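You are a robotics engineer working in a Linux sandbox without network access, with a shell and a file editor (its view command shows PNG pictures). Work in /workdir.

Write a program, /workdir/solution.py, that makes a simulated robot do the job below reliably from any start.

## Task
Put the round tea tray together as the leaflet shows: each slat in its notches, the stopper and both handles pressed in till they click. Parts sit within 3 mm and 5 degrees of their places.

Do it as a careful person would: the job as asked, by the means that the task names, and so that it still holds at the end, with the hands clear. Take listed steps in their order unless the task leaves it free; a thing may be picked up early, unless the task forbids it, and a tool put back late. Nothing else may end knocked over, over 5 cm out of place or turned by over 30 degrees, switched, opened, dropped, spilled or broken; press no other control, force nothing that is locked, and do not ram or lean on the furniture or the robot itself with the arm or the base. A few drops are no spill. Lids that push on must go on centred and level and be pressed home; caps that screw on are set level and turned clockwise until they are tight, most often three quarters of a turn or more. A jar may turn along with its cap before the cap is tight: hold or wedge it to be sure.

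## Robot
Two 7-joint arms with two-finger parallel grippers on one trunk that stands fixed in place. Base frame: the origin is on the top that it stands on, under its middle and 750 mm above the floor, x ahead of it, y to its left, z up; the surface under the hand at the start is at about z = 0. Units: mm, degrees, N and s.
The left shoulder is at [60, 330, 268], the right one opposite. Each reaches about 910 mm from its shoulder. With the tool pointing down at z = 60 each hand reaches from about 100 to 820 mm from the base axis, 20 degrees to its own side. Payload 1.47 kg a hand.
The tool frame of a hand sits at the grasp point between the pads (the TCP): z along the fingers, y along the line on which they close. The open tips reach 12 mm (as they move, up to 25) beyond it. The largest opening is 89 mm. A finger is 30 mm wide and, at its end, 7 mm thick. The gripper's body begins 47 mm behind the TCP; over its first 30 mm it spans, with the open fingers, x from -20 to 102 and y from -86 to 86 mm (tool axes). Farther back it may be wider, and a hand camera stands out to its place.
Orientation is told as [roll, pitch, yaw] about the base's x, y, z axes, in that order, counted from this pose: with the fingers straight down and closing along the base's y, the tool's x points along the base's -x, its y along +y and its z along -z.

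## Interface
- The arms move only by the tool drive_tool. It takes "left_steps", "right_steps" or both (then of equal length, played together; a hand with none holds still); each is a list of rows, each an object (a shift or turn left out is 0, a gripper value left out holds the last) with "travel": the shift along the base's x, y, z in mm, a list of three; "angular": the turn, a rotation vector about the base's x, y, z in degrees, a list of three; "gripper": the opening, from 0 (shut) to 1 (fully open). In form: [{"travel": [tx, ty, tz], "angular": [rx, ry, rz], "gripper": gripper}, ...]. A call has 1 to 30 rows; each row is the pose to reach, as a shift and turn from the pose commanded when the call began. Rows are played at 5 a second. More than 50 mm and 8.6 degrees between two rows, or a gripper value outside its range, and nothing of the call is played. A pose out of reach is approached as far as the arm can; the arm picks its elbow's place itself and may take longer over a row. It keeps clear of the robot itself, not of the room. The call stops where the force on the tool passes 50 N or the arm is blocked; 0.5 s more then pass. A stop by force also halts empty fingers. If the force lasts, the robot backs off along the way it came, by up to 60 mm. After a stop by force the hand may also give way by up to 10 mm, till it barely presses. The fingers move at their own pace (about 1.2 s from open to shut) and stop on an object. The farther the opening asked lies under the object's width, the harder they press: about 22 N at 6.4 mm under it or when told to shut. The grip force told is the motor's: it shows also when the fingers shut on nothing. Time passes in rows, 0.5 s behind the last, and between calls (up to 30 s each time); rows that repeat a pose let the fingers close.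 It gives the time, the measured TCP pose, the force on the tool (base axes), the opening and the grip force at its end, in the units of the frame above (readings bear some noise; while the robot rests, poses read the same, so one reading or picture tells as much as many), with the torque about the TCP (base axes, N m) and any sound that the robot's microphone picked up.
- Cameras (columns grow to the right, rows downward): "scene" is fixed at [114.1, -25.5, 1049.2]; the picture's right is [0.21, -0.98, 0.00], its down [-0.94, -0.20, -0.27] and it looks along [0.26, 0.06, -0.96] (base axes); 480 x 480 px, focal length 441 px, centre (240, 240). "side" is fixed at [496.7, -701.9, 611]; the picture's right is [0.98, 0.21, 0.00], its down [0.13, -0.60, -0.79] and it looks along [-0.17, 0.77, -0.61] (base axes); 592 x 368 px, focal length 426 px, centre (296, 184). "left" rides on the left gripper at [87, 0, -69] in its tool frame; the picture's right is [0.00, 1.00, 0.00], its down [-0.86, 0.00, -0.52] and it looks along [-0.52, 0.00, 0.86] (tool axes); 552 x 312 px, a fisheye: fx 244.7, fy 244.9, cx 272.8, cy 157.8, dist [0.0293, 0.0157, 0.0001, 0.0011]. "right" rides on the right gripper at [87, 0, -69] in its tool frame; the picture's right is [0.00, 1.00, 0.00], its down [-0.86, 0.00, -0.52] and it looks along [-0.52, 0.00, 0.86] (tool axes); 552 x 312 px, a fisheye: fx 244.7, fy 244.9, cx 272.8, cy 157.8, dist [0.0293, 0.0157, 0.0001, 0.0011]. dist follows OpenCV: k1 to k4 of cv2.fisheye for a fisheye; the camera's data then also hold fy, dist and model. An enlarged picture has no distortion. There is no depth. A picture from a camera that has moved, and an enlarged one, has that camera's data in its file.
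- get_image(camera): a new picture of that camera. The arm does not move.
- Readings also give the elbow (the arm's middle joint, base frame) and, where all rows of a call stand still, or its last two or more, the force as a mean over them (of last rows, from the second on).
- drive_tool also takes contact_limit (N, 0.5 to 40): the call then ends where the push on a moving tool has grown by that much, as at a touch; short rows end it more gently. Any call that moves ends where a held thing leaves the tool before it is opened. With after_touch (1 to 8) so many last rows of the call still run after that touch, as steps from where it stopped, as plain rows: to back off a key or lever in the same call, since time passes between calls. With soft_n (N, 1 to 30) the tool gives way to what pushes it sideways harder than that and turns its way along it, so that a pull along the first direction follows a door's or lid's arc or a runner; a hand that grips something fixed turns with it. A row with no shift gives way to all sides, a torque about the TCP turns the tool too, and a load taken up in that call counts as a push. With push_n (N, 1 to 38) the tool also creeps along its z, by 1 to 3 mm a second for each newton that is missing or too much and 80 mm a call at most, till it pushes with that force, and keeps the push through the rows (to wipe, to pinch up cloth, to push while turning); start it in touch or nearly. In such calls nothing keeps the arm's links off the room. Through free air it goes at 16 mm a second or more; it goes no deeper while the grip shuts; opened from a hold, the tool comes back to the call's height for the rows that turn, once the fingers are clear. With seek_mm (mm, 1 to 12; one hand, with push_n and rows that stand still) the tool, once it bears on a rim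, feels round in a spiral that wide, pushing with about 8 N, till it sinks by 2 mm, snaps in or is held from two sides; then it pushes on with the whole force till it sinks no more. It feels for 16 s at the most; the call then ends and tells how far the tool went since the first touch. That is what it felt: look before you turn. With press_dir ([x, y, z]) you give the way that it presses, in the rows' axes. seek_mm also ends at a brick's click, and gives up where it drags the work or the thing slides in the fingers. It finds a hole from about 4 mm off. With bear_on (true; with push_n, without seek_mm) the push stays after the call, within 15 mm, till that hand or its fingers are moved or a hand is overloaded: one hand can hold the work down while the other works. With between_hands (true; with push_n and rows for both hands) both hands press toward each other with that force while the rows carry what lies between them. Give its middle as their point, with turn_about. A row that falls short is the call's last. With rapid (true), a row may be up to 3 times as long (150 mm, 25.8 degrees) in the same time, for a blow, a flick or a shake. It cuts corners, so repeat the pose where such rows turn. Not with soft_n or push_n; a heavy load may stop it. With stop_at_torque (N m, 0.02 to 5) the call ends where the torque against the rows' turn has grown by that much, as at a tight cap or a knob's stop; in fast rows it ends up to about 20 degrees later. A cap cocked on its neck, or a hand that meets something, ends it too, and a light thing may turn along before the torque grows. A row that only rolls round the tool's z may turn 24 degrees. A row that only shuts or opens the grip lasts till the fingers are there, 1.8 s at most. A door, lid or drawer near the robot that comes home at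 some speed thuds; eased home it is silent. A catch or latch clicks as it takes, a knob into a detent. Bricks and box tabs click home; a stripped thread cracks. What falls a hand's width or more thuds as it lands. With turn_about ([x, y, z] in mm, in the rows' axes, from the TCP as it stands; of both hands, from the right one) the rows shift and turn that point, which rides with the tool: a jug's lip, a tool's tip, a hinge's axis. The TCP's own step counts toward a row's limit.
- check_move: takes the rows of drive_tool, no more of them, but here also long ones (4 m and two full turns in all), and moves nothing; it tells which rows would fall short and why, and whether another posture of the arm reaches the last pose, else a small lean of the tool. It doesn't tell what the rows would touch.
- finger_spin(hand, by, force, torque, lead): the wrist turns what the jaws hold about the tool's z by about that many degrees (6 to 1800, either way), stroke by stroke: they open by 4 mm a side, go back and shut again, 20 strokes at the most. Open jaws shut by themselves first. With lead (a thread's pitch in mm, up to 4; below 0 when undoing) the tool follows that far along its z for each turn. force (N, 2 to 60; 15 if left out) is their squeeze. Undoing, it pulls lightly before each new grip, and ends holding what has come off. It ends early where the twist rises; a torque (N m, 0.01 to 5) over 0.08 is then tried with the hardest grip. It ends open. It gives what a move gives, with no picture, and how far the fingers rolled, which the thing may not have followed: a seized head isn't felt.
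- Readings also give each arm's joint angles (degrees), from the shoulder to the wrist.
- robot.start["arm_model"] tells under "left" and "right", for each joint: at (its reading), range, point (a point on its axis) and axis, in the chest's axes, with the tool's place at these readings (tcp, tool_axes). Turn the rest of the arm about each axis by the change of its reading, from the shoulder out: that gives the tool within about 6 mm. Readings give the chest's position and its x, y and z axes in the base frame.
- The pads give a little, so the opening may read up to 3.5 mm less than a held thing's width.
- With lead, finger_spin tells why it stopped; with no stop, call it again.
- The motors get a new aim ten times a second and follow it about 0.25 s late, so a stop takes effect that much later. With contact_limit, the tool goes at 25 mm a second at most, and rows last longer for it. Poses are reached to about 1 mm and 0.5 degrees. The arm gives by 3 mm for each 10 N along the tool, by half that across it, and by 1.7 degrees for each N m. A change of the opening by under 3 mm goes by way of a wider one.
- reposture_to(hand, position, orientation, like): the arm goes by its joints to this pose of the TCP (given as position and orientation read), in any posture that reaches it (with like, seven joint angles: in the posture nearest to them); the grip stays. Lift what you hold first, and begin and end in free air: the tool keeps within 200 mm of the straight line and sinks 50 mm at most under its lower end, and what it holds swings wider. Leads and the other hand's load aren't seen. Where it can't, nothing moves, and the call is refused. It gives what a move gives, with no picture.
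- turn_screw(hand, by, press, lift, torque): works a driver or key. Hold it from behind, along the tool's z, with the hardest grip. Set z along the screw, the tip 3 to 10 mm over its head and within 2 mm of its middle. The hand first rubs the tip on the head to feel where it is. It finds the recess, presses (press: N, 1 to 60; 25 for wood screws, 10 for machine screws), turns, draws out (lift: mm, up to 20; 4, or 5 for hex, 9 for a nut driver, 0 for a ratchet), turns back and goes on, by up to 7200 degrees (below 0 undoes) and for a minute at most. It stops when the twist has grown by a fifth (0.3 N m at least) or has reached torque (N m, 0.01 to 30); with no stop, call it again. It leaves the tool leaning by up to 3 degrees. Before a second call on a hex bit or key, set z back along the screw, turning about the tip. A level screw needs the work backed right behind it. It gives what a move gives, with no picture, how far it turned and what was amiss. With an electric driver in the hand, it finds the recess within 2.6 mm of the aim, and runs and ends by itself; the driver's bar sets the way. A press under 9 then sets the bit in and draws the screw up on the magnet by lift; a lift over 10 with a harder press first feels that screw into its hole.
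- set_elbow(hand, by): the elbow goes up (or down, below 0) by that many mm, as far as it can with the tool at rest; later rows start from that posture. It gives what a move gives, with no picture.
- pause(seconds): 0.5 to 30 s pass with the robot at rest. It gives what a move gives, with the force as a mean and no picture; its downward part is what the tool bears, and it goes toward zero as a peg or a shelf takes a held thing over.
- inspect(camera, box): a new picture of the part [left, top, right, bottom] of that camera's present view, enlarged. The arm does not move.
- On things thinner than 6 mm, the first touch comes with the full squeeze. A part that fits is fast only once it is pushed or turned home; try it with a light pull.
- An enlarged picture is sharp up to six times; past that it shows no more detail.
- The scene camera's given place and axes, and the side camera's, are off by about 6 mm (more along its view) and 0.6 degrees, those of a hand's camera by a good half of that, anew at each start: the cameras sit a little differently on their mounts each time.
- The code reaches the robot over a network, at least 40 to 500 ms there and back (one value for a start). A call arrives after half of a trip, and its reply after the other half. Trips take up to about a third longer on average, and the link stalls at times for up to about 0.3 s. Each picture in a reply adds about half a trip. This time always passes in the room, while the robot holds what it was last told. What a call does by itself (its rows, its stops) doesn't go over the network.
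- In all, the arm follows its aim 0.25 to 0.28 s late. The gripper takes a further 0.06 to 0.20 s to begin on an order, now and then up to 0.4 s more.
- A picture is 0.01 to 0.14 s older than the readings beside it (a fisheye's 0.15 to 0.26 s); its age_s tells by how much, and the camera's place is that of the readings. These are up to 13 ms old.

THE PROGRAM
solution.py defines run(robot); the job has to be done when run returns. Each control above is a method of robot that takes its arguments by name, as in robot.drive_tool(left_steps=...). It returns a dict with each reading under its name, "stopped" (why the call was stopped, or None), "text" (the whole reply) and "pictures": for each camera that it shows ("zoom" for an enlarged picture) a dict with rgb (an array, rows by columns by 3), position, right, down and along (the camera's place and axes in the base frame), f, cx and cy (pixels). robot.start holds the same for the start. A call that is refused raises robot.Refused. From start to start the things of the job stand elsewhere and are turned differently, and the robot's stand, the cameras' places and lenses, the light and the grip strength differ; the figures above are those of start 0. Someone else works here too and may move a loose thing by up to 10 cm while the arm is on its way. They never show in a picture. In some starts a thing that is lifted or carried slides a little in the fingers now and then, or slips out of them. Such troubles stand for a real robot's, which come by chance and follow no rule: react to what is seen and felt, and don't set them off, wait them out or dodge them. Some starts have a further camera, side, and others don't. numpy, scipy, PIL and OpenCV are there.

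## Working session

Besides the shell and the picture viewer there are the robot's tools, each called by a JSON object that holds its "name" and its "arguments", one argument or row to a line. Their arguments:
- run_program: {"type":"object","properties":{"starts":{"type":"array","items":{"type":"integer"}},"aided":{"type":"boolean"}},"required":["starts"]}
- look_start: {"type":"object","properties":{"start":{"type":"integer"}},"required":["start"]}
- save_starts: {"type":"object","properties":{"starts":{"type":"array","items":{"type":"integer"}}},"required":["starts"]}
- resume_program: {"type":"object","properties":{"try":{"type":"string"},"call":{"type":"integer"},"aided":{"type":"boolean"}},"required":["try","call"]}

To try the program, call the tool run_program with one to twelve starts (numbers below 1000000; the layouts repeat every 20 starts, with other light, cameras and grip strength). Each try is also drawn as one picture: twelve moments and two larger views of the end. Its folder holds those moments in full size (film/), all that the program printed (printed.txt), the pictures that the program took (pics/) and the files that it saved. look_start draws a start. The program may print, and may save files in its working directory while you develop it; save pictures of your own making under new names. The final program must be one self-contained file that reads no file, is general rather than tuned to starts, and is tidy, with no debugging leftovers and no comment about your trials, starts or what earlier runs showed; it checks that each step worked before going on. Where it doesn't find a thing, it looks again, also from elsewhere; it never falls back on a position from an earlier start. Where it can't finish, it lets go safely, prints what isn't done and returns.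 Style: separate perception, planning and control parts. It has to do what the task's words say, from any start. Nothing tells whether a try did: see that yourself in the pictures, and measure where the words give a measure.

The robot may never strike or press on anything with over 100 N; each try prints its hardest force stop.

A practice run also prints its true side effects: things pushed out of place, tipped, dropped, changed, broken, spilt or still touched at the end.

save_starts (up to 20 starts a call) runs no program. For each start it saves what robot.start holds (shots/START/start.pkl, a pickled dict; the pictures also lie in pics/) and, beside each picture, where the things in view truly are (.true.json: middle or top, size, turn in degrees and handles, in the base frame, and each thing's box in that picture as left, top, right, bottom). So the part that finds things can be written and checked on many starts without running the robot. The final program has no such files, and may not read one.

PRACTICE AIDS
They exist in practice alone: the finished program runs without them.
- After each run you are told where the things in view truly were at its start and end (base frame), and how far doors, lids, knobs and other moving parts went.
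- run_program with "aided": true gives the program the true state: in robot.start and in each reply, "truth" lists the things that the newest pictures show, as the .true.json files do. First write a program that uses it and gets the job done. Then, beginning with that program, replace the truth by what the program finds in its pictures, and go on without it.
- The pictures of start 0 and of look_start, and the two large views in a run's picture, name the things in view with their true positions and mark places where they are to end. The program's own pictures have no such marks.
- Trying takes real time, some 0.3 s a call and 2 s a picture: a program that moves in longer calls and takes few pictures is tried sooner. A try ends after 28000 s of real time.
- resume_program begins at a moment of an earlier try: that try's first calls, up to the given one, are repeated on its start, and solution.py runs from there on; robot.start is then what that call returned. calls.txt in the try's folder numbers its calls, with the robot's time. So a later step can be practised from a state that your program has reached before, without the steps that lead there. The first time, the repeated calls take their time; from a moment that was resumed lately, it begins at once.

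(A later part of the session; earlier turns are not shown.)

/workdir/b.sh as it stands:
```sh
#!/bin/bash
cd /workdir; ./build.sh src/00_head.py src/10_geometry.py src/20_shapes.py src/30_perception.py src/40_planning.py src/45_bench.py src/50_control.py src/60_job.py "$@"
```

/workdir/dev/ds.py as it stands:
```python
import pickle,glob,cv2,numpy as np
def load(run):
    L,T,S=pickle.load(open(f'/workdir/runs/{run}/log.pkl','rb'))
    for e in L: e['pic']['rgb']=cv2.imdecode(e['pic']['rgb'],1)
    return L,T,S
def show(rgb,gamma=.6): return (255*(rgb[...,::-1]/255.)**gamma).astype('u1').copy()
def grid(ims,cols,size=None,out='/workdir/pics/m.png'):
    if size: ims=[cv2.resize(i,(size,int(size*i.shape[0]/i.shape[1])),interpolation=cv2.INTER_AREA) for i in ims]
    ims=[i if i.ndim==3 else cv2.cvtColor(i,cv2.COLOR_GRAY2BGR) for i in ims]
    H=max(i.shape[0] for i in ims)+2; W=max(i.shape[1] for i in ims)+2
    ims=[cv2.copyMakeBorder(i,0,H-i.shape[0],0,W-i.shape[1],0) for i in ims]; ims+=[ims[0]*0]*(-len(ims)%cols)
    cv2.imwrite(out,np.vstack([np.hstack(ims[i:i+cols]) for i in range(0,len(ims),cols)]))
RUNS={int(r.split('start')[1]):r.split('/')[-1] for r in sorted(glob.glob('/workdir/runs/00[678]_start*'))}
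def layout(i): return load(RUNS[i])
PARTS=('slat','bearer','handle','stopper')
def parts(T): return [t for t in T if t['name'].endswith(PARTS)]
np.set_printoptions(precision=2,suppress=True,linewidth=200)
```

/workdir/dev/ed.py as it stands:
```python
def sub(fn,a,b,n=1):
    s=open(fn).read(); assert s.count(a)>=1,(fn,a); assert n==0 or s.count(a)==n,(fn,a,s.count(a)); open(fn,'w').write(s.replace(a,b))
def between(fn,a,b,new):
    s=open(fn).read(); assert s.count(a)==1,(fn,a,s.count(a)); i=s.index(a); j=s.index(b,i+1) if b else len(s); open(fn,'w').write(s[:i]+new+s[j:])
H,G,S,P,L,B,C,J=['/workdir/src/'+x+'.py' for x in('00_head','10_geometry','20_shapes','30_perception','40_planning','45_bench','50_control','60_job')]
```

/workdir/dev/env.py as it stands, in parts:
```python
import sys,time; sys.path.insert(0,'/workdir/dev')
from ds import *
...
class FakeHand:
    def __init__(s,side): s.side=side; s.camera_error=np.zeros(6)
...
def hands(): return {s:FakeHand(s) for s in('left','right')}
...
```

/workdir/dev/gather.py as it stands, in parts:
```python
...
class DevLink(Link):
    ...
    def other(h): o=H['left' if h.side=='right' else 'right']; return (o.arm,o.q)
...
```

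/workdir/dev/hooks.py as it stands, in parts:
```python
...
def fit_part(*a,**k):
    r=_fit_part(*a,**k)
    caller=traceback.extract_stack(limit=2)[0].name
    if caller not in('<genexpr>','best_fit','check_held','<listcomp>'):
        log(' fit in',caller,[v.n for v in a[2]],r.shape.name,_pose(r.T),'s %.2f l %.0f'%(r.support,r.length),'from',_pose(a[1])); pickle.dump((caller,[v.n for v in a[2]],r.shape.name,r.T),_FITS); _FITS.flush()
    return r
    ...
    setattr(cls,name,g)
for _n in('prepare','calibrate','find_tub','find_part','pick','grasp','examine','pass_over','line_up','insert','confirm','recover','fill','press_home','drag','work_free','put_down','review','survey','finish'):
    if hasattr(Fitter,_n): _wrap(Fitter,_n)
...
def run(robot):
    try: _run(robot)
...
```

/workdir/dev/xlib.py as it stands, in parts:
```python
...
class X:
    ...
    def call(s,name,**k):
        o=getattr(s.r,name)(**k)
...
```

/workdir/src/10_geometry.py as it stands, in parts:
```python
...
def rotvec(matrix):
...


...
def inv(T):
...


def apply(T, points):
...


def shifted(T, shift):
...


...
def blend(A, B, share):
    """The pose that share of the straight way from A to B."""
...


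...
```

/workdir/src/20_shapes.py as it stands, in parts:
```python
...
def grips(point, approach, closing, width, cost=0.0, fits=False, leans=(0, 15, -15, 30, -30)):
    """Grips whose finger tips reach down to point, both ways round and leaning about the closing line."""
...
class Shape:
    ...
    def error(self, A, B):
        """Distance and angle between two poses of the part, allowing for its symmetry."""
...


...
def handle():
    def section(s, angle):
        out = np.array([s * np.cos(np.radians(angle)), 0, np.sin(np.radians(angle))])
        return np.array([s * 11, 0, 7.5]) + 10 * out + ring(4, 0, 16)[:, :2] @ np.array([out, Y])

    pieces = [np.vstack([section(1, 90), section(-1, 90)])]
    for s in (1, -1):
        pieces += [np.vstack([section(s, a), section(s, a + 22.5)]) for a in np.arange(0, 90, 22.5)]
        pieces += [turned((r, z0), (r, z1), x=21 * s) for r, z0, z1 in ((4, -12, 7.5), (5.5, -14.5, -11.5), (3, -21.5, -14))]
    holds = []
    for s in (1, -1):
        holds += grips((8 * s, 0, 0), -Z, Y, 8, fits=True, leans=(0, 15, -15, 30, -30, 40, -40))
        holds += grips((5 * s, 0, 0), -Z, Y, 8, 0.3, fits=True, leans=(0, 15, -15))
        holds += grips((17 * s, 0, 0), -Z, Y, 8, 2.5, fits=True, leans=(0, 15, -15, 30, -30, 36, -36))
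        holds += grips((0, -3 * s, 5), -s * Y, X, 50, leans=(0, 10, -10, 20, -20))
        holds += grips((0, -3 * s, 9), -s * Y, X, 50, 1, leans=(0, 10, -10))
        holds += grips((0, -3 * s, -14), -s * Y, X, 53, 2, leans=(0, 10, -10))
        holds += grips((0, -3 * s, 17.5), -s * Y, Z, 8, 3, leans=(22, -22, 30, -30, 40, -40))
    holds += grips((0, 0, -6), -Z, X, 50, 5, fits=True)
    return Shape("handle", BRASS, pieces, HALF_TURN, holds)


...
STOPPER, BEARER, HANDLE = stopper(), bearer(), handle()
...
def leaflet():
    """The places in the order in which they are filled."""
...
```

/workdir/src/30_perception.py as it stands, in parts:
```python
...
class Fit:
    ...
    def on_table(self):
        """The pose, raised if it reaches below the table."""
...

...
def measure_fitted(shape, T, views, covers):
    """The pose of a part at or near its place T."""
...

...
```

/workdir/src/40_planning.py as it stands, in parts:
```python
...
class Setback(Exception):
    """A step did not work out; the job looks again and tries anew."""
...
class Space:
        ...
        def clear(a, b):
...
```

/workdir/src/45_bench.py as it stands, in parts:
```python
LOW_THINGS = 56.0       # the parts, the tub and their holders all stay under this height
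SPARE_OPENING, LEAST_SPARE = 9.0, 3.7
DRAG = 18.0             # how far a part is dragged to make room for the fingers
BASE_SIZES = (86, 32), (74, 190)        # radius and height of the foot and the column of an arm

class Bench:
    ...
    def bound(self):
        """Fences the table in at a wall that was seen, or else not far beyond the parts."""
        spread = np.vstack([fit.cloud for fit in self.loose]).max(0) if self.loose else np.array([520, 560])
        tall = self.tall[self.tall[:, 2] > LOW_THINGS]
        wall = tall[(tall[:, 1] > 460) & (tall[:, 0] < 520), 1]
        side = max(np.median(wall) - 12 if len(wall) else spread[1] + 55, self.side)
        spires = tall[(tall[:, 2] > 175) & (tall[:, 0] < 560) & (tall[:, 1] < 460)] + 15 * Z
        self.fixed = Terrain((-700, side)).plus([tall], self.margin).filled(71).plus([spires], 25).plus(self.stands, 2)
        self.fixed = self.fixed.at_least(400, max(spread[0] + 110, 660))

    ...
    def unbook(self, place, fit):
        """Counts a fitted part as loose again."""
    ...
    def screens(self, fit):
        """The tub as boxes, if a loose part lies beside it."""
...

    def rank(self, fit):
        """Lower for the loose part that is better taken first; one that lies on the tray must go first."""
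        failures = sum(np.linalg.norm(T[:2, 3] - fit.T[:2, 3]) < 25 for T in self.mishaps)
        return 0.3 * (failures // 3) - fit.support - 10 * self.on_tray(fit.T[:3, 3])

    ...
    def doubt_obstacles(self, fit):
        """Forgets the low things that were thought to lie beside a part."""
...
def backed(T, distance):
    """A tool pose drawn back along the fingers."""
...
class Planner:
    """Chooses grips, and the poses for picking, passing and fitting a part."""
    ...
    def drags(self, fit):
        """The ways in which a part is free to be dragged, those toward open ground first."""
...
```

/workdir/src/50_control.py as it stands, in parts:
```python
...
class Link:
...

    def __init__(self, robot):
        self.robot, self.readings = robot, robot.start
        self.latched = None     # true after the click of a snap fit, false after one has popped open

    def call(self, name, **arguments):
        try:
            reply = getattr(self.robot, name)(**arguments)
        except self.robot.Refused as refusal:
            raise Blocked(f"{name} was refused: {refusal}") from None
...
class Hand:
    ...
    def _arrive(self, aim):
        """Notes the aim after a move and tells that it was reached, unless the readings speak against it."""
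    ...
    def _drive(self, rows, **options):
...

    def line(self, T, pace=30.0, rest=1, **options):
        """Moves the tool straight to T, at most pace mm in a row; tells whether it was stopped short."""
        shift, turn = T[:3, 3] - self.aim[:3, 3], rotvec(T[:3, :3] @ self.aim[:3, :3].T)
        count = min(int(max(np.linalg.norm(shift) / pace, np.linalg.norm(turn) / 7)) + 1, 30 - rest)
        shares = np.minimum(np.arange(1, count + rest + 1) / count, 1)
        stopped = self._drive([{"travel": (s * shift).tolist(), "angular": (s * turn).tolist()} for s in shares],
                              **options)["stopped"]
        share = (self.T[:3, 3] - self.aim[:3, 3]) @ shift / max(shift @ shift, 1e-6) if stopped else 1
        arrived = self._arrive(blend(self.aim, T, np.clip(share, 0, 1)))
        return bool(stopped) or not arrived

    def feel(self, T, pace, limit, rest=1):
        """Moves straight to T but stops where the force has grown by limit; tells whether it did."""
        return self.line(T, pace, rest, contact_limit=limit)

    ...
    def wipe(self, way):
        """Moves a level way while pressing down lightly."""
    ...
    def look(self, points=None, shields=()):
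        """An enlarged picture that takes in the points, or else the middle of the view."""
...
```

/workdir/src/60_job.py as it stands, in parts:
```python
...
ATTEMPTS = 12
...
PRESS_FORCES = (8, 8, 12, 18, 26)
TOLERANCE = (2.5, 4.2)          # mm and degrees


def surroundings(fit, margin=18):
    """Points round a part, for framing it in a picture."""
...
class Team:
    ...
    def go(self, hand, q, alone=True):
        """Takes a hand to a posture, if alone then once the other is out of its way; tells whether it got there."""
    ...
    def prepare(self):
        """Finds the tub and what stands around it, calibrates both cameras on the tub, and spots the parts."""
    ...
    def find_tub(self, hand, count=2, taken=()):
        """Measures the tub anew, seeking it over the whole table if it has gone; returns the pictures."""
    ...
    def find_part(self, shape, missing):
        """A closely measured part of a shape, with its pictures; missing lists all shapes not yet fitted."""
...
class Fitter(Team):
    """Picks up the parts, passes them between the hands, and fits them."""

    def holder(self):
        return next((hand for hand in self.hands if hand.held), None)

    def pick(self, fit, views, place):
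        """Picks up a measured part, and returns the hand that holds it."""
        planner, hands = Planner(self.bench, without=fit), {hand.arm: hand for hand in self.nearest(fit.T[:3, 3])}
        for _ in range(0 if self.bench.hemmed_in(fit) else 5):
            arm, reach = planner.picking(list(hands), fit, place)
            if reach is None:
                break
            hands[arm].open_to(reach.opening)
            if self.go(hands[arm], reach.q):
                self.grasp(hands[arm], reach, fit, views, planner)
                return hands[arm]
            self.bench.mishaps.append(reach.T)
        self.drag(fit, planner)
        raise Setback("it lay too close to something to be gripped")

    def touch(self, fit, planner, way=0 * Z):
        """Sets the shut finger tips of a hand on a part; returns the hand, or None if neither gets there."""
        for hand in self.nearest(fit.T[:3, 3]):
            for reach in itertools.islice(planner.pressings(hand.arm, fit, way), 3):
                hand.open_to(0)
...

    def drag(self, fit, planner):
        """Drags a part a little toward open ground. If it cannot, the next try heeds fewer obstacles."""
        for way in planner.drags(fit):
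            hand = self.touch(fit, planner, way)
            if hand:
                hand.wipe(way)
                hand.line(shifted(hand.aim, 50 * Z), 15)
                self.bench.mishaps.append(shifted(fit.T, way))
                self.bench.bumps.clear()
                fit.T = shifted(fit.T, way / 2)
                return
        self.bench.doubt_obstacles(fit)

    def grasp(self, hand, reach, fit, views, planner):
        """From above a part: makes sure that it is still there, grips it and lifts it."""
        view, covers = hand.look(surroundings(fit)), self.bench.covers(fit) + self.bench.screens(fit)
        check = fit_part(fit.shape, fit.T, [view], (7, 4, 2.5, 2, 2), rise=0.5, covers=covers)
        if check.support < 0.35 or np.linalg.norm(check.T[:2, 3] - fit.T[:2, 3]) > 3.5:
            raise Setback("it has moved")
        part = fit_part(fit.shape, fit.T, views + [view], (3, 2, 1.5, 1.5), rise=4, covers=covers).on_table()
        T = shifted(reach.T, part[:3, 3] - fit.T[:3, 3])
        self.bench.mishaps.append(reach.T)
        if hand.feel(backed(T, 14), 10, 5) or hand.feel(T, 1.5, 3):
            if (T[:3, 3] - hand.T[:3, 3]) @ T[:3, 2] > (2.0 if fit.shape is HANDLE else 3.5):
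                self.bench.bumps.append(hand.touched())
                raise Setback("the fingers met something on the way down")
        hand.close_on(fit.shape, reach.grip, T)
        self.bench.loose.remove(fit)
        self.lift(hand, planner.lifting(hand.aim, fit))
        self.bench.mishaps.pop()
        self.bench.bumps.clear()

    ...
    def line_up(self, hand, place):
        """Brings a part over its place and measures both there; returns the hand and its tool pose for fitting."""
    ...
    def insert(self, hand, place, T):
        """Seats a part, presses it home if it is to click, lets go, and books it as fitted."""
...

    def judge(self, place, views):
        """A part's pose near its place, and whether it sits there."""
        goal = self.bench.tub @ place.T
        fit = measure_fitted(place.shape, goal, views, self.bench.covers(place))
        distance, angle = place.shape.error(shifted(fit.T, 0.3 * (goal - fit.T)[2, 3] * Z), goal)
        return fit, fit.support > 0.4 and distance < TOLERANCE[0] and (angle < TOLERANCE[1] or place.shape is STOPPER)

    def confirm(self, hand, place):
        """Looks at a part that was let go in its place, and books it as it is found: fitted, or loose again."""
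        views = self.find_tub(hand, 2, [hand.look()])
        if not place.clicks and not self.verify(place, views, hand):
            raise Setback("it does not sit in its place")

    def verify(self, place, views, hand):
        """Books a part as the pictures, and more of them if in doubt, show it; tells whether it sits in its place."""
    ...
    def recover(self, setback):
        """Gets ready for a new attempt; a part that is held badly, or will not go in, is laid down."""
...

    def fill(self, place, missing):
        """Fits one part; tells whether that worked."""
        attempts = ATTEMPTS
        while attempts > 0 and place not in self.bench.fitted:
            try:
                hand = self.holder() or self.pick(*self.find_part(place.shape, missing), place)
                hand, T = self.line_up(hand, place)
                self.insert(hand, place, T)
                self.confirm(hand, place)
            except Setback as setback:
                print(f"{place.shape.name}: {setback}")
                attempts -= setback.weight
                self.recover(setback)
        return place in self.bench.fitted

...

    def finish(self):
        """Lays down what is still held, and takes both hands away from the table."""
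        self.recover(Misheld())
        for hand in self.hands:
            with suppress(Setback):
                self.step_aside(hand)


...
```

```bash
cd /workdir && for r in 408 417 402; do grep -n -A7 "== insert .* short pale" runs/023_start$r/log.txt | cut -c1-190; done
```

```text
498:== insert left short pale slat[69.  0. 35.] [370.5   0.6  61.4] yaw -90.3 pitch 2.0 roll 177.6 [real 1101 cpu 84]
499-  #306 t=566 drive l (2, array([0.4, 0.7, 0.1]), '')  -> [369.8, 0.7, 96.1] F [-0.2, -0.7, 1.0] o 12.9 g 28.0  
500-  #307 t=568 drive l (6, array([  0. ,   0. , -24.9]), '') {'contact_limit': 4} -> [370.3, 0.9, 70.8] F [0.1, -1.2, 0.7] o 12.9 g 28.0  
501-  #308 t=572 drive l (16, array([  0.,   0., -14.]), '') {'contact_limit': 6} -> [370.0, 1.0, 61.9] F [-0.6, 0.2, 1.4] o 12.9 g 28.0 row 14 : TOUCH 
502-  #309 t=573 drive l (2, array([], dtype=float64), 0.1865168539325843)  -> [371.0, 0.6, 61.7] F [0.9, -0.4, -0.3] o 16.9 g 0.1  
503-  #310 t=575 drive l (6, array([ 1. ,  0.9, 25. ]), '') {'contact_limit': 6} -> [372.0, 1.3, 87.0] F [1.0, -0.2, 0.2] o 17.0 g 0.1  
504-  #311 t=576 drive l (3, array([ 0.,  0., 35.]), '')  -> [371.5, 2.7, 122.9] F [0.5, -0.3, 0.7] o 16.7 g 0.2  
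505-== confirm left short pale slat[69.  0. 35.] [real 1119 cpu 84]
--
547:== insert left short pale slat[-69.   0.  35.] [232.6   0.3  61.1] yaw -90.9 pitch -0.1 roll 178.0 [real 1180 cpu 88]
548-  #335 t=620 drive l (2, array([ 0.7, -0.7,  0.2]), '')  -> [232.8, -0.2, 95.8] F [0.4, 0.1, 0.4] o 13.1 g 28.3  
549-  #336 t=622 drive l (6, array([  0. ,   0. , -24.7]), '') {'contact_limit': 4} -> [233.1, 1.0, 71.2] F [-0.2, 0.3, 0.0] o 13.1 g 28.2  
550-  #337 t=625 drive l (15, array([  0.,   0., -14.]), '') {'contact_limit': 6} -> [232.3, -0.2, 63.8] F [-0.7, 0.4, 0.0] o 13.1 g 28.5 row 11 : TOUCH 
551-  #338 t=627 drive l (2, array([], dtype=float64), 0.18876404494382024)  -> [233.3, -0.5, 63.9] F [0.2, -0.2, 0.4] o 16.9 g 0.2  
552-  #339 t=628 drive l (6, array([ 0.9, -0.1, 25. ]), '') {'contact_limit': 6} -> [233.8, -0.3, 89.6] F [-0.2, -0.4, -0.3] o 17.1 g 0.1  
553-  #340 t=630 drive l (3, array([ 0.,  0., 35.]), '')  -> [233.6, -0.4, 125.6] F [-0.2, 0.7, -0.6] o 17.1 g 0.0  
554-== confirm left short pale slat[-69.   0.  35.] [real 1201 cpu 88]
523:== insert left short pale slat[69.  0. 35.] [370.8 -52.2  63.4] yaw -88.9 pitch 14.1 roll 179.2 [real 1115 cpu 110]
524-  #319 t=571 drive l (2, array([ 1.1, -2. , -0.3]), '')  -> [371.0, -52.3, 98.3] F [-0.6, -0.1, 0.6] o 12.8 g 27.5  
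525-  #320 t=573 drive l (6, array([  0. ,   0. , -25.5]), '') {'contact_limit': 4} -> [372.0, -52.4, 73.2] F [-0.8, 0.0, -0.4] o 12.8 g 27.9  
526-  #321 t=576 drive l (16, array([  0.,   0., -14.]), '') {'contact_limit': 6} -> [371.0, -52.2, 63.8] F [-0.3, 0.4, 1.1] o 12.8 g 27.6 row 15 : TOUCH 
527-  #322 t=578 drive l (2, array([], dtype=float64), 0.1853932584269663)  -> [371.0, -52.2, 63.7] F [-0.3, -0.7, 0.1] o 15.9 g 0.2  
528-  #323 t=579 drive l (6, array([ 0.2,  6.1, 24.2]), '') {'contact_limit': 6} -> [371.6, -46.6, 88.1] F [0.1, 1.2, -0.7] o 15.9 g 0.0  
529-  #324 t=581 drive l (3, array([ 0.,  0., 35.]), '')  -> [371.6, -47.1, 122.8] F [-0.4, 0.6, -0.2] o 15.9 g 0.1  
530-== confirm left short pale slat[69.  0. 35.] [real 1132 cpu 110]
--
611:== insert right short pale slat[-69.   0.  35.] [232.3 -53.   64.2] yaw 90.7 pitch 16.2 roll 179.7 [real 1270 cpu 120]
612-  #375 t=666 drive r (2, array([ 0.1, -0.8, -0.2]), '')  -> [232.5, -52.7, 98.3] F [0.8, 0.3, 0.1] o 12.8 g 27.7  
613-  #376 t=668 drive r (6, array([  0. ,   0. , -24.2]), '') {'contact_limit': 4} -> [232.0, -53.3, 74.2] F [0.3, 0.5, 0.1] o 12.8 g 27.8  
614-  #377 t=671 drive r (16, array([  0.,   0., -14.]), '') {'contact_limit': 6} -> [232.5, -53.1, 67.1] F [0.0, -0.6, 0.6] o 12.8 g 27.9 row 11 : TOUCH 
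615-  #378 t=672 drive r (6, array([ 0. ,  0. , -2.5]), '')  -> [232.4, -52.9, 65.1] F [-0.4, -0.6, 0.2] o 12.8 g 28.2  
616-  #379 t=674 drive r (6, array([ 0. ,  0. , -4.4]), '') {'contact_limit': 6} -> [232.7, -52.8, 64.0] F [0.0, -0.6, 0.7] o 12.8 g 28.2 row 5 : TOUCH 
617-  #380 t=675 drive r (2, array([], dtype=float64), 0.1853932584269663)  -> [232.7, -52.8, 64.0] F [0.3, 0.6, -0.3] o 16.0 g 0.1  
618-  #381 t=677 drive r (6, array([-0., -7., 24.]), '') {'contact_limit': 6} -> [232.2, -60.4, 87.0] F [0.4, 0.9, 0.2] o 16.0 g 0.0  
461:== insert left short pale slat[69.  0. 35.] [369.6  -1.8  61.1] yaw -89.8 pitch 0.4 roll 178.0 [real 1039 cpu 79]
462-  #276 t=542 drive l (2, array([ 0.5, -0.4, -0.2]), '')  -> [368.9, -1.7, 94.7] F [-0.4, -0.2, 0.9] o 12.9 g 28.0  
463-  #277 t=544 drive l (5, array([  0. ,   0. , -23.7]), '') {'contact_limit': 4} -> [369.6, -0.6, 72.0] F [0.2, 0.4, 0.9] o 12.9 g 28.4  
464-  #278 t=548 drive l (16, array([  0.,   0., -14.]), '') {'contact_limit': 6} -> [369.4, -2.8, 60.6] F [0.6, -0.3, 1.2] o 12.9 g 28.1 row 13 : TOUCH 
465-  #279 t=549 drive l (2, array([], dtype=float64), 0.1865168539325843)  -> [369.2, -1.8, 60.6] F [0.1, 0.3, 0.7] o 16.8 g 0.2  
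466-  #280 t=551 drive l (6, array([ 0.9,  0.2, 25. ]), '') {'contact_limit': 6} -> [369.8, -3.0, 85.3] F [-0.1, -0.1, 0.9] o 17.3 g 0.0  
467-  #281 t=552 drive l (3, array([ 0.,  0., 35.]), '')  -> [371.4, -1.5, 120.1] F [0.1, 0.1, 0.5] o 16.8 g 0.0  
468-== confirm left short pale slat[69.  0. 35.] [real 1055 cpu 79]
--
629:== insert left short pale slat[69.  0. 35.] [369.    0.4  61.3] yaw -90.3 pitch 1.6 roll 179.9 [real 1393 cpu 112]
630-  #380 t=762 drive l (2, array([-0.1,  1.5,  0.2]), '')  -> [369.2, -0.4, 97.1] F [-0.5, -0.3, -0.3] o 13.1 g 28.2  
631-  #381 t=764 drive l (6, array([  0. ,  -0. , -25.6]), '') {'contact_limit': 4} -> [368.3, -0.3, 71.4] F [-0.5, -0.2, 0.3] o 13.1 g 28.1  
632-  #382 t=768 drive l (16, array([  0.,   0., -14.]), '') {'contact_limit': 6} -> [370.3, -0.3, 61.4] F [0.3, 0.6, 1.6] o 13.1 g 28.0 row 15 : TOUCH 
633-  #383 t=769 drive l (2, array([], dtype=float64), 0.18876404494382024)  -> [369.9, -0.3, 61.0] F [0.4, 0.6, 0.1] o 17.3 g 0.1  
634-  #384 t=771 drive l (6, array([ 0. ,  0.7, 25. ]), '') {'contact_limit': 6} -> [370.0, 1.2, 85.6] F [-0.1, 0.5, -0.2] o 17.3 g 0.1  
635-  #385 t=772 drive l (3, array([ 0.,  0., 35.]), '')  -> [369.6, 0.4, 120.2] F [-0.4, 0.2, -0.4] o 17.3 g 0.0  
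636-== confirm left short pale slat[69.  0. 35.] [real 1414 cpu 112]
--
697:== insert right short pale slat[-69.   0.  35.] [234.1   0.2  60.2] yaw 90.6 pitch -0.4 roll -171.9 [real 1561 cpu 132]
698-  #422 t=861 drive r (3, array([3.1, 0.7, 0.3]), '')  -> [234.7, 0.6, 97.6] F [0.6, 0.1, -0.4] o 13.6 g 27.6  
699-  #423 t=863 drive r (6, array([  0. ,   0. , -26.7]), '') {'contact_limit': 4} -> [234.3, -0.2, 70.1] F [-0.2, 0.4, 0.7] o 13.6 g 27.5  
700-  #424 t=866 drive r (16, array([  0.,   0., -14.]), '') {'contact_limit': 6} -> [234.5, 0.3, 62.0] F [-1.0, -1.2, 1.1] o 13.6 g 27.9 row 12 : TOUCH 
701-  #425 t=868 drive r (2, array([], dtype=float64), 0.1943820224719101)  -> [234.9, 0.4, 62.5] F [1.7, 0.4, 1.9] o 17.2 g 0.1  
702-  #426 t=870 drive r (6, array([ 3.5,  0.2, 24.8]), '') {'contact_limit': 6} -> [238.4, 1.7, 86.7] F [-0.9, 0.1, 0.2] o 17.2 g 0.1  
703-  #427 t=871 drive r (3, array([ 0.,  0., 35.]), '')  -> [237.9, 1.3, 122.4] F [0.1, -0.1, 0.2] o 17.2 g 0.1  
704-== confirm right short pale slat[-69.   0.  35.] [real 1584 cpu 132]
```

```bash
cd /workdir && tail -40 solution.py; head -c 1500 runs/025_start412/printed.txt; cat dev/t_guard.py; grep -n "== \|SETBACK\|TEXT" runs/023_start412/log.txt | tail -50 | cut -c1-230
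```

```text
        fitter.assemble(places)
    except (Setback, ValueError, cv2.error) as error:
        print(f"Stopped: {error}")
    finally:
        fitter.finish()
    missing = [place.shape.name for place in places if place not in fitter.bench.fitted]
    print(f"Not fitted: {', '.join(missing)}" if missing else "The tray is put together.")


def run(robot):
    import pickle
    T0 = pose(robot.start["right_position"], Rotation.from_euler("xyz", robot.start["right_orientation"], degrees=True).as_matrix() @ TOOL_DOWN)
    rng = np.random.default_rng(1)
    out = []

    def rows_for(poses):
        return [{"travel": (T[:3, 3] - T0[:3, 3]).tolist(), "angular": rotvec(T[:3, :3] @ T0[:3, :3].T).tolist()} for T in poses]

    for k in range(260):
        yaw = rng.uniform(40, 260)
        tilt = rot(rng.uniform(0, 42) * (rot(rng.uniform(0, 360) * Z) @ X))
        az = rng.uniform(-30, 60)
        out_dir = rot(az * Z) @ X
        R = tilt @ tool_rotation(yaw + az)
        if (R[:, 2] @ out_dir) > 0.1:
            continue
        z = rng.choice([32, 40, 50, 65])
        poses = [shifted(T0, (120, 0, 60)), pose(np.array([60, -330, z + 60]) + 280 * out_dir, R)]
        radii = np.r_[260, 230, np.arange(205, 76, -5)]
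        poses += [pose(np.array([60, -330, z]) + r * out_dir, R) for r in radii]
        try:
            r = robot.check_move(right_steps=rows_for(poses))
        except robot.Refused as e:
            print(e)
            continue
        out.append((poses, r["text"]))
    pickle.dump(out, open("guard.pkl", "wb"))
    for poses, text in out[:8]:
        print(text[-170:])
    print(len(out))
all short: row 24, 25, 26, 27, 28, 29, 30 (row 24: the arm would meet the robot's body; short by 6.0 mm and 0.0 degrees; no clear posture reaches the last pose from here)
ld fall short: row 25, 26, 27, 28, 29, 30 (row 25: the arm would meet the robot's body; short by 6.0 mm and 0.0 degrees; no clear posture reaches the last pose from here)
 22, 23, 24, 25, 26, 27, 28, 29, 30 (row 15: joint 4 at its end (1 is at the shoulder); short by 7.0 mm and 0.0 degrees; no clear posture reaches the last pose from here)
0, 21, 22, 23, 24, 25, 26, 27, 28, 29, 30 (row 13: the arm would meet the robot's body; short by 6.0 mm and 0.0 degrees; no clear posture reaches the last pose from here)
0, 21, 22, 23, 24, 25, 26, 27, 28, 29, 30 (row 11: the arm would meet the robot's body; short by 4.0 mm and 0.0 degrees; no clear posture reaches the last pose from here)
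, 23, 24, 25, 26, 27, 28, 29, 30 (row 14: joint 2, 4 at its end (1 is at the shoulder); short by 7.0 mm and 0.0 degrees; no clear posture reaches the last pose from here)
short: row 23, 24, 25, 26, 27, 28, 29, 30 (row 23: the arm would meet the robot's body; short by 6.0 mm and 0.0 degrees; no clear posture reaches the last pose from here)
ld fall short: row 25, 26, 27, 28, 29, 30 (row 25: the arm would meet the robot's body; short by 7.0 mm and 0.0 degrees; no clear posture reaches the last pose from here)
171
from rv import *
out=pickle.load(open('/workdir/runs/025_start412/guard.pkl','rb'))
B=np.array([60,-330.])
sk=gripper_skin(17)
data=[]
for poses,text in out:
    m=re.search(r"\(row (\d+): ([^;]*); short by ([\d.]+) mm and ([\d.]+)",text)
    if not m or 'body' not in m.group(2): continue
    k=int(m.group(1))-1; sh=float(m.group(3))
    if k<3: continue
    T=poses[k]; d=unit(poses[k-1][:3,3]-T[:3,3]); T=shifted(T,sh*d)
    P=apply(T,sk); r=np.linalg.norm(P[:,:2]-B,axis=1)
    j=r.argmin(); low=P[:,2]<45
    data.append(T)
    rt=np.linalg.norm(T[:2,3]-B)
    out_dir=unit(np.r_[T[:2,3]-B,0])
    print(f"rTCP {rt:5.0f} z {T[2,3]:3.0f} az {heading(out_dir):4.0f} out in tool {(out_dir@T[:3,:3]).round(2)} rmin {r[j]:5.0f} at z {P[j,2]:4.0f} tool {sk[j].round(0)} rlow {r[low].min() if low.any() else 0:5.0f}") if rt<150 else None
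pickle.dump(data,open('/tmp/guard.pkl','wb')); print(len(data))
652:== find_part   [real 1348 cpu 117]
658:== pick handle[ 154.3 -308.4   22.1]  handle[  0.  106.1  55.3] [real 1364 cpu 119]
662:== grasp right T [ 170.2 -318.5   50.9] yaw 136.9 pitch 30.2 roll -169.2 grip (8, 4.75, array([-18.5,   0. ,  29. ])) handle[ 154.3 -308.4   22.1]   [real 1374 cpu 120]
669:   SETBACK grasp Setback the fingers met something on the way down
670:   SETBACK pick Setback the fingers met something on the way down
671:== recover  [real 1384 cpu 121]
675:== find_part   [real 1393 cpu 121]
685:== pick handle[ 352.4 -198.6    9.5]  handle[  0.  106.1  55.3] [real 1416 cpu 124]
690:== grasp right T [ 363.  -219.3   33. ] yaw 13.8 pitch 8.7 roll -166.7 grip (8, 4.21, array([-0.8, 25.6, 17.5])) handle[ 352.4 -198.6    9.5]   [real 1444 cpu 134]
698:== line_up right handle[  0.  106.1  55.3] [real 1461 cpu 134]
699:== pass_over right handle[  0.  106.1  55.3] [real 1461 cpu 134]
700:   SETBACK pass_over Misheld it cannot be fitted from this grip
701:   SETBACK line_up Misheld it cannot be fitted from this grip
702:== recover  [real 1462 cpu 135]
703:== put_down right [real 1462 cpu 135]
711:== find_part   [real 1490 cpu 137]
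718:== pick handle[ 154.2 -308.2   22. ]  handle[  0.  106.1  55.3] [real 1505 cpu 140]
721:== grasp right T [ 171.  -315.5   48.9] yaw -42.9 pitch -15.3 roll 161.2 grip (8, 3.0625, array([-17.4,   0. ,  27.7])) handle[ 154.2 -308.2   22. ]   [real 1515 cpu 141]
728:   SETBACK grasp Setback the fingers met something on the way down
729:   SETBACK pick Setback the fingers met something on the way down
730:== recover  [real 1526 cpu 142]
734:== find_part   [real 1541 cpu 142]
741:== pick handle[ 154.3 -308.5   21.9]  handle[  0.  106.1  55.3] [real 1556 cpu 145]
742:== drag handle[ 154.3 -308.5   21.9]  [real 1566 cpu 153]
743:   SETBACK pick Setback it lay too close to something to be gripped
744:== recover  [real 1567 cpu 154]
745:== find_part   [real 1567 cpu 154]
751:== pick handle[ 154.1 -308.4   21.9]  handle[  0.  106.1  55.3] [real 1589 cpu 157]
754:== grasp right T [ 170.2 -322.7   50.8] yaw -43.2 pitch -36.2 roll 179.1 grip (8, 5.74, array([-21.4,   0. ,  29. ])) handle[ 154.1 -308.4   21.9]   [real 1598 cpu 159]
761:   SETBACK grasp Setback the fingers met something on the way down
762:   SETBACK pick Setback the fingers met something on the way down
763:== recover  [real 1609 cpu 159]
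767:== find_part   [real 1615 cpu 159]
774:== pick handle[ 154.3 -308.4   21.8]  handle[  0.  106.1  55.3] [real 1629 cpu 162]
775:== drag handle[ 154.3 -308.4   21.8]  [real 1639 cpu 171]
776:   SETBACK pick Setback it lay too close to something to be gripped
777:== recover  [real 1639 cpu 172]
778:== find_part   [real 1640 cpu 172]
784:== pick handle[ 154.3 -308.6   22. ]  handle[  0.  106.1  55.3] [real 1666 cpu 175]
788:== grasp right T [ 170.3 -318.6   50.8] yaw 137.0 pitch 30.1 roll -169.2 grip (8, 4.75, array([-18.5,   0. ,  29. ])) handle[ 154.3 -308.6   22. ]   [real 1679 cpu 177]
795:   SETBACK grasp Setback the fingers met something on the way down
796:   SETBACK pick Setback the fingers met something on the way down
797:== recover  [real 1687 cpu 177]
801:== find_part   [real 1692 cpu 177]
808:== pick handle[ 154.3 -308.4   21.9]  handle[  0.  106.1  55.3] [real 1706 cpu 180]
809:== drag handle[ 154.3 -308.4   21.9]  [real 1716 cpu 190]
810:   SETBACK pick Setback it lay too close to something to be gripped
811:== recover  [real 1716 cpu 190]
812:== finish [real 1716 cpu 190]
813:== recover  [real 1716 cpu 190]
```

```bash
cd /workdir && cp -r src src_023 && cat > /tmp/e1.py <<'EOF'
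import sys; sys.path.insert(0,'/workdir/dev')
from ed import *
# 1: one-view check
between(J,'''        view, covers = hand.look(surroundings(fit))''','''        if hand.feel(backed(T, 14), 10, 5)''',
'''        self.bench.mishaps.append(reach.T)
        view, covers = hand.look(surroundings(fit)), self.bench.covers(fit) + self.bench.screens(fit)
        check = fit_part(fit.shape, fit.T, [view], (7, 4, 2.5, 2, 2), freedom=(20, 20, 0.5, 0.5, 0.5, 15), covers=covers)
        if check.support < 0.3 or np.linalg.norm(check.T[:2, 3] - fit.T[:2, 3]) > 3.5:
            raise Setback("it has moved")
        part = fit_part(fit.shape, fit.T, views + [view], (3, 2, 1.5, 1.5), rise=4, covers=covers).on_table()
        T = shifted(reach.T, part[:3, 3] - fit.T[:3, 3])
''')
# 2: base
sub(B,'BASE_SIZES = (86, 32), (74, 190) ','BASE_SIZES = (85, 62), (74, 190) ')
sub(S,'''        holds += grips((0, -3 * s, 5), -s * Y, X, 50, leans''','''        holds += grips((24 * s, 0, 0), -Z, Y, 8, 4)
        holds += grips((0, -3 * s, 5), -s * Y, X, 50, leans''')
between(C,'    def line(self, T','    def feel(self','''    def _rows(self, T, pace, rest):
        shift, turn = T[:3, 3] - self.aim[:3, 3], rotvec(T[:3, :3] @ self.aim[:3, :3].T)
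        count = min(int(max(np.linalg.norm(shift) / pace, np.linalg.norm(turn) / 7)) + 1, 30 - rest)
        shares = np.minimum(np.arange(1, count + rest + 1) / count, 1)
        return [{"travel": (share * shift).tolist(), "angular": (share * turn).tolist()} for share in shares]

    def can_reach(self, T):
        """Whether the robot, which keeps clear of its own body, would take the tool straight to T."""
        reply = self.link.call("check_move", **{f"{self.side}_steps": self._rows(T, 15, 0)})
        return f"{self.side} hand would fall short" not in reply

    def line(self, T, pace=30.0, rest=1, **options):
        """Moves the tool straight to T, at most pace mm in a row; tells whether it was stopped short."""
        shift, stopped = T[:3, 3] - self.aim[:3, 3], self._drive(self._rows(T, pace, rest), **options)["stopped"]
        share = (self.T[:3, 3] - self.aim[:3, 3]) @ shift / max(shift @ shift, 1e-6) if stopped else 1
        arrived = self._arrive(blend(self.aim, T, np.clip(share, 0, 1)))
        return bool(stopped) or not arrived

''')
sub(J,'''            if self.go(hands[arm], reach.q):''','''            if self.go(hands[arm], reach.q) and hands[arm].can_reach(reach.T):''')
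# 3: spires
sub(B,'''        spires = tall[(tall[:, 2] > 175) & (tall[:, 0] < 560) & (tall[:, 1] < 460)] + 15 * Z
''','''        spires = tall[(tall[:, 2] > 175) & (tall[:, 0] < 560) & (tall[:, 1] < 460)]
        spires[:, 2] = np.maximum(spires[:, 2] + 15, SPIRE_HEIGHT)
''')
sub(B,'''SPARE_OPENING, LEAST''','''SPIRE_HEIGHT = 265.0    # tall things are given this height at least, as a thin top such as an open lid may go unseen
SPARE_OPENING, LEAST''')
# 4: judge, slide, review
between(J,'    def drag(self','    def grasp(self','''    def slide(self, fit, planner, way):
        """Slides a part a level way under the shut finger tips; tells whether a hand got there."""
        hand = self.touch(fit, planner, way)
        if hand:
            hand.wipe(way)
            hand.line(shifted(hand.aim, 50 * Z), 15)
        return hand is not None

    def drag(self, fit, planner):
        """Drags a part a little toward open ground. If it cannot, the next try heeds fewer obstacles."""
        for way in planner.drags(fit):
            if self.slide(fit, planner, way):
                self.bench.mishaps.append(shifted(fit.T, way))
                self.bench.bumps.clear()
                fit.T = shifted(fit.T, way / 2)
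                return
        self.bench.doubt_obstacles(fit)

''')
between(J,'    def judge(self','    def confirm(self','''    def judge(self, place, views):
        """A long part's pose near its place, and whether it sits in its seat there."""
        goal = self.bench.tub @ place.T
        fit = measure_fitted(place.shape, goal, views, self.bench.covers(place))
        offset = np.linalg.norm(apply(inv(goal), fit.T[:3, 3]) / SEAT_SIZE)
        return fit, fit.support > 0.4 and offset < 1 and place.shape.error(fit.T, goal)[1] < SEAT_ANGLE

''')
sub(J,'''TOLERANCE = (2.5, 4.2)          # mm and degrees
''','''SEAT_SIZE, SEAT_ANGLE = (6.0, 4.2, 3.6), 4.2    # how far off a long part may seem in its seat: mm along its axes, degrees
''')
sub(J,'''    def holder(self):''','''    def __init__(self, robot):
        super().__init__(robot)
        self.places = leaflet()

    def missing(self):
        return [place for place in self.places if place not in self.bench.fitted]

    def holder(self):''')
between(J,'    def fill(self','    def finish(self','''    def fill(self, place):
        """Fits one part; tells whether that worked."""
        attempts, shapes = ATTEMPTS, [other.shape for other in self.missing()]
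        while attempts > 0 and place not in self.bench.fitted:
            try:
                hand = self.holder() or self.pick(*self.find_part(place.shape, shapes), place)
                hand, T = self.line_up(hand, place)
                self.insert(hand, place, T)
                self.confirm(hand, place)
            except Setback as setback:
                print(f"{place.shape.name}: {setback}")
                attempts -= setback.weight
                self.recover(setback)
        return place in self.bench.fitted

    def review(self):
        """Looks over the tray. Slats that are out of their seats, and handles after a pop, are booked as loose."""
        hand = self.hands[0]
        views = self.find_tub(hand, 3)
        for place in list(self.bench.fitted):
            if place.shape.kind == "slat":
                self.verify(place, views, hand)
            elif place.shape is HANDLE and not self.link.latched:
                self.bench.unbook(place, Fit(self.bench.goal(place), HANDLE))

    def true_up(self, limit):
        """Slides the slat that lies farthest off its place back there, if that is over limit mm; tells whether it did."""
        slat, way = self.bench.stray_slat()
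        slat.T = shifted(slat.T, 2 * Z)
        return np.linalg.norm(way) > limit and self.slide(slat, Planner(self.bench), way)

    def assemble(self, places, limit):
        """Fills places in their order till a review finds the parts seated and the slats true; tells whether it did."""
        for rounds_left in range(4, -1, -1):
            if not all(self.fill(place) for place in self.missing() if place in places):
                return False
            self.review()
            if not set(self.missing()) & set(places) and not (rounds_left and self.true_up(limit)):
                return True
        return False

''')
between(J,'def run(robot):',None,'''def run(robot):
    fitter = Fitter(robot)
    try:
        fitter.prepare()
        if fitter.assemble([place for place in fitter.places if place.shape is not HANDLE], limit=2.0):
            fitter.assemble(fitter.places, limit=2.6)
    except (Setback, ValueError, cv2.error) as error:
        print(f"Stopped: {error}")
    finally:
        fitter.finish()
    missing = [place.shape.name for place in fitter.missing()]
    if missing:
        print(f"Not fitted: {', '.join(missing)}")
    elif np.linalg.norm(fitter.bench.stray_slat()[1]) > 3:
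        print("All parts are fitted, but a slat seems to lie over 3 mm off its place.")
    else:
        print("The tray is put together.")
''')
sub(B,'''    def rank(self, fit):''','''    def stray_slat(self):
        """The fitted slat that lies farthest from its place, and the way there. Sideways they all move as one."""
        ways = {place: (place.T - T)[:3, 3] for place, T in self.fitted.items() if place.shape.kind == "slat"}
        place = max(ways, key=lambda place: abs(ways[place][1]))
        sideways = np.median([way[0] for way in ways.values()])
        return Fit(self.tub @ self.fitted[place], place.shape), self.tub[:3, :3] @ (sideways, ways[place][1], 0)

    def rank(self, fit):''')
EOF
python /tmp/e1.py && sed -i "s/'put_down','review',/'put_down','review','true_up','slide',/" dev/hooks.py && ./b.sh dev/hooks.py && cat dev/env.py | head -20 && cd dev && (timeout 570 python t_plan.py 0 1 2 3 4 5 6 7 8 9 > /tmp/p1.txt & timeout 570 python t_plan.py 12 18 10 11 13 14 15 16 17 19 > /tmp/p2.txt; wait; cat /tmp/p1.txt /tmp/p2.txt)
```

```text
2372 solution.py
import sys,time; sys.path.insert(0,'/workdir/dev')
from ds import *
for f in ['00_head','10_geometry','20_shapes','30_perception','40_planning','45_bench']: exec(compile(open(f'/workdir/src/{f}.py').read(),f,'exec'))
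cv2.setNumThreads(1)
class FakeHand:
    def __init__(s,side): s.side=side; s.camera_error=np.zeros(6)
def toolT(r,s): return pose(r[s+'_position'],Rotation.from_euler('xyz',r[s+'_orientation'],degrees=True).as_matrix()@TOOL_DOWN)
def mkview(e,H,mode='mix',S=None):
    p=e['pic']; s=e['side']; C=pose(p['position'],frame_from(x=p['right'],z=p['along'])); Tt=toolT(e['read'],s)
    if mode=='tcp': C=Tt@CAMERA_MOUNT
    if mode=='mix': C=blend(C,Tt@CAMERA_MOUNT,.5)
    if mode=='fk': C=Arm(s,S).tool(np.array(e['read'][s+'_joint angles']))[0]@CAMERA_MOUNT
    v=View(p,C,H[s],[gripper_boxes(e['read'][s+'_opening']).at(Tt)]); v.rgb=p['rgb']; v.e=e; return v
def shift_of(T):
    return np.array([t for t in T if t['name']=='electric kettle'][0]['centre'][:2])-(511,-140)
def hands(): return {s:FakeHand(s) for s in('left','right')}
import os
def calibrated(i,cache=True):
    L,T,S=layout(i); H=hands(); fn=f'/workdir/dev/cal_{i}.pkl'
    if cache and os.path.exists(fn): e,tub=pickle.load(open(fn,'rb'))
0 fence 529 0.0 0.0 0.0 0.0 0.0 0.6 0.0 0.0 0.6 0.6>0.0@147 0.0 2.2 5s
1 fence 529 2.6MOVE[4s] 0.6 0.0 0.0 0.0 0.0 0.0 0.0 0.0 0.0 3.1 0.0 6s
2 fence 532 0.6 0.0 0.0 0.0 0.0 0.0 0.0 0.0 0.6>0.0@147 0.0 0.2>0.3@148 5.2MOVE 10s
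3 fence 530 3.4 0.0 0.0 0.0 0.6 0.0 0.0 0.0 0.0 0.0 0.0 0.0 2s
4 fence 531 0.0 0.0 0.0 0.6 0.0 0.6r>0.0@187 0.0 0.6 0.0 0.0 3.1 0.0 4s
5 fence 577 1.0>0.0@220 0.0 0.6 0.0 0.0 0.6 0.0 0.6 0.0 0.0 0.2>0.3@150 2.2 4s
6 fence 572 0.0 NONE(bearer [300. -40.   5.] drags [([-0.0, 18.0], [True, True])]) 0.6 0.0 0.0 0.0 0.6 0.0 0.0 0.0r 0.0 5.6 2s
7 fence 571 0.0 0.0 0.0 0.0 0.0 3.5>0.0@165 1.2>0.0@186[4s] 0.0 0.6 0.0 far0.2>0.3@148 0.0 10s
8 fence 529 1.0>0.0@220 0.0 0.0 0.0 0.0 0.0 0.0 0.0 0.0 0.0 0.0 4.2MOVE 4s
9 fence 483 0.6 2.2 0.0 0.0 0.0 0.6 0.0 0.0 0.0 0.0 0.0 0.0 1s
12 fence 584 2.2 0.0 0.0>0.0@121 0.0 0.0 0.0 0.0 0.0 1.1r 0.6 1.0>0.3@147 4.6rn 5s
18 fence 483 0.0 0.6 0.0 0.0 0.0 0.0 0.0 0.6 1.1r 0.0 0.0 7.2 2s
10 fence 530 2.2 0.0 0.0 0.0 0.0 0.0 0.0 0.0 0.0 0.0 0.0 0.0 2s
11 fence 530 2.6MOVE 0.0 0.0 0.0 0.0 0.6 0.0 0.0 0.0 0.0 0.6 2.5 5s
13 fence 484 0.0 2.5 0.0>0.0@146 0.6 0.6>0.0@147 0.0 0.0 0.6 0.0 0.6>0.0@187 0.0 0.0 5s
14 fence 581 2.0 0.0 0.0 0.0 0.0 0.6 0.0 0.6 0.0 0.0 1.0>0.3@152 0.0 3s
15 fence 480 0.0 0.0 0.0 0.0 0.0 0.6 0.0 0.0 0.0 0.0 0.0 5.2MOVE 3s
16 fence 530 0.0 0.0 0.0 0.6>0.0@147 0.6 2.2 0.6 0.0 0.0 0.0 0.0 4.2MOVE 7s
17 fence 482 0.6 0.0 0.6 0.0 0.0 0.6>0.0@187 0.6>0.0@147 0.0 0.0 0.0 0.2>0.3@150 0.6 7s
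19 fence 532 0.6 0.0 2.0 0.0 0.0 0.0 0.0 2.2 0.0 0.0 2.2>0.0@137 0.6 2s
```

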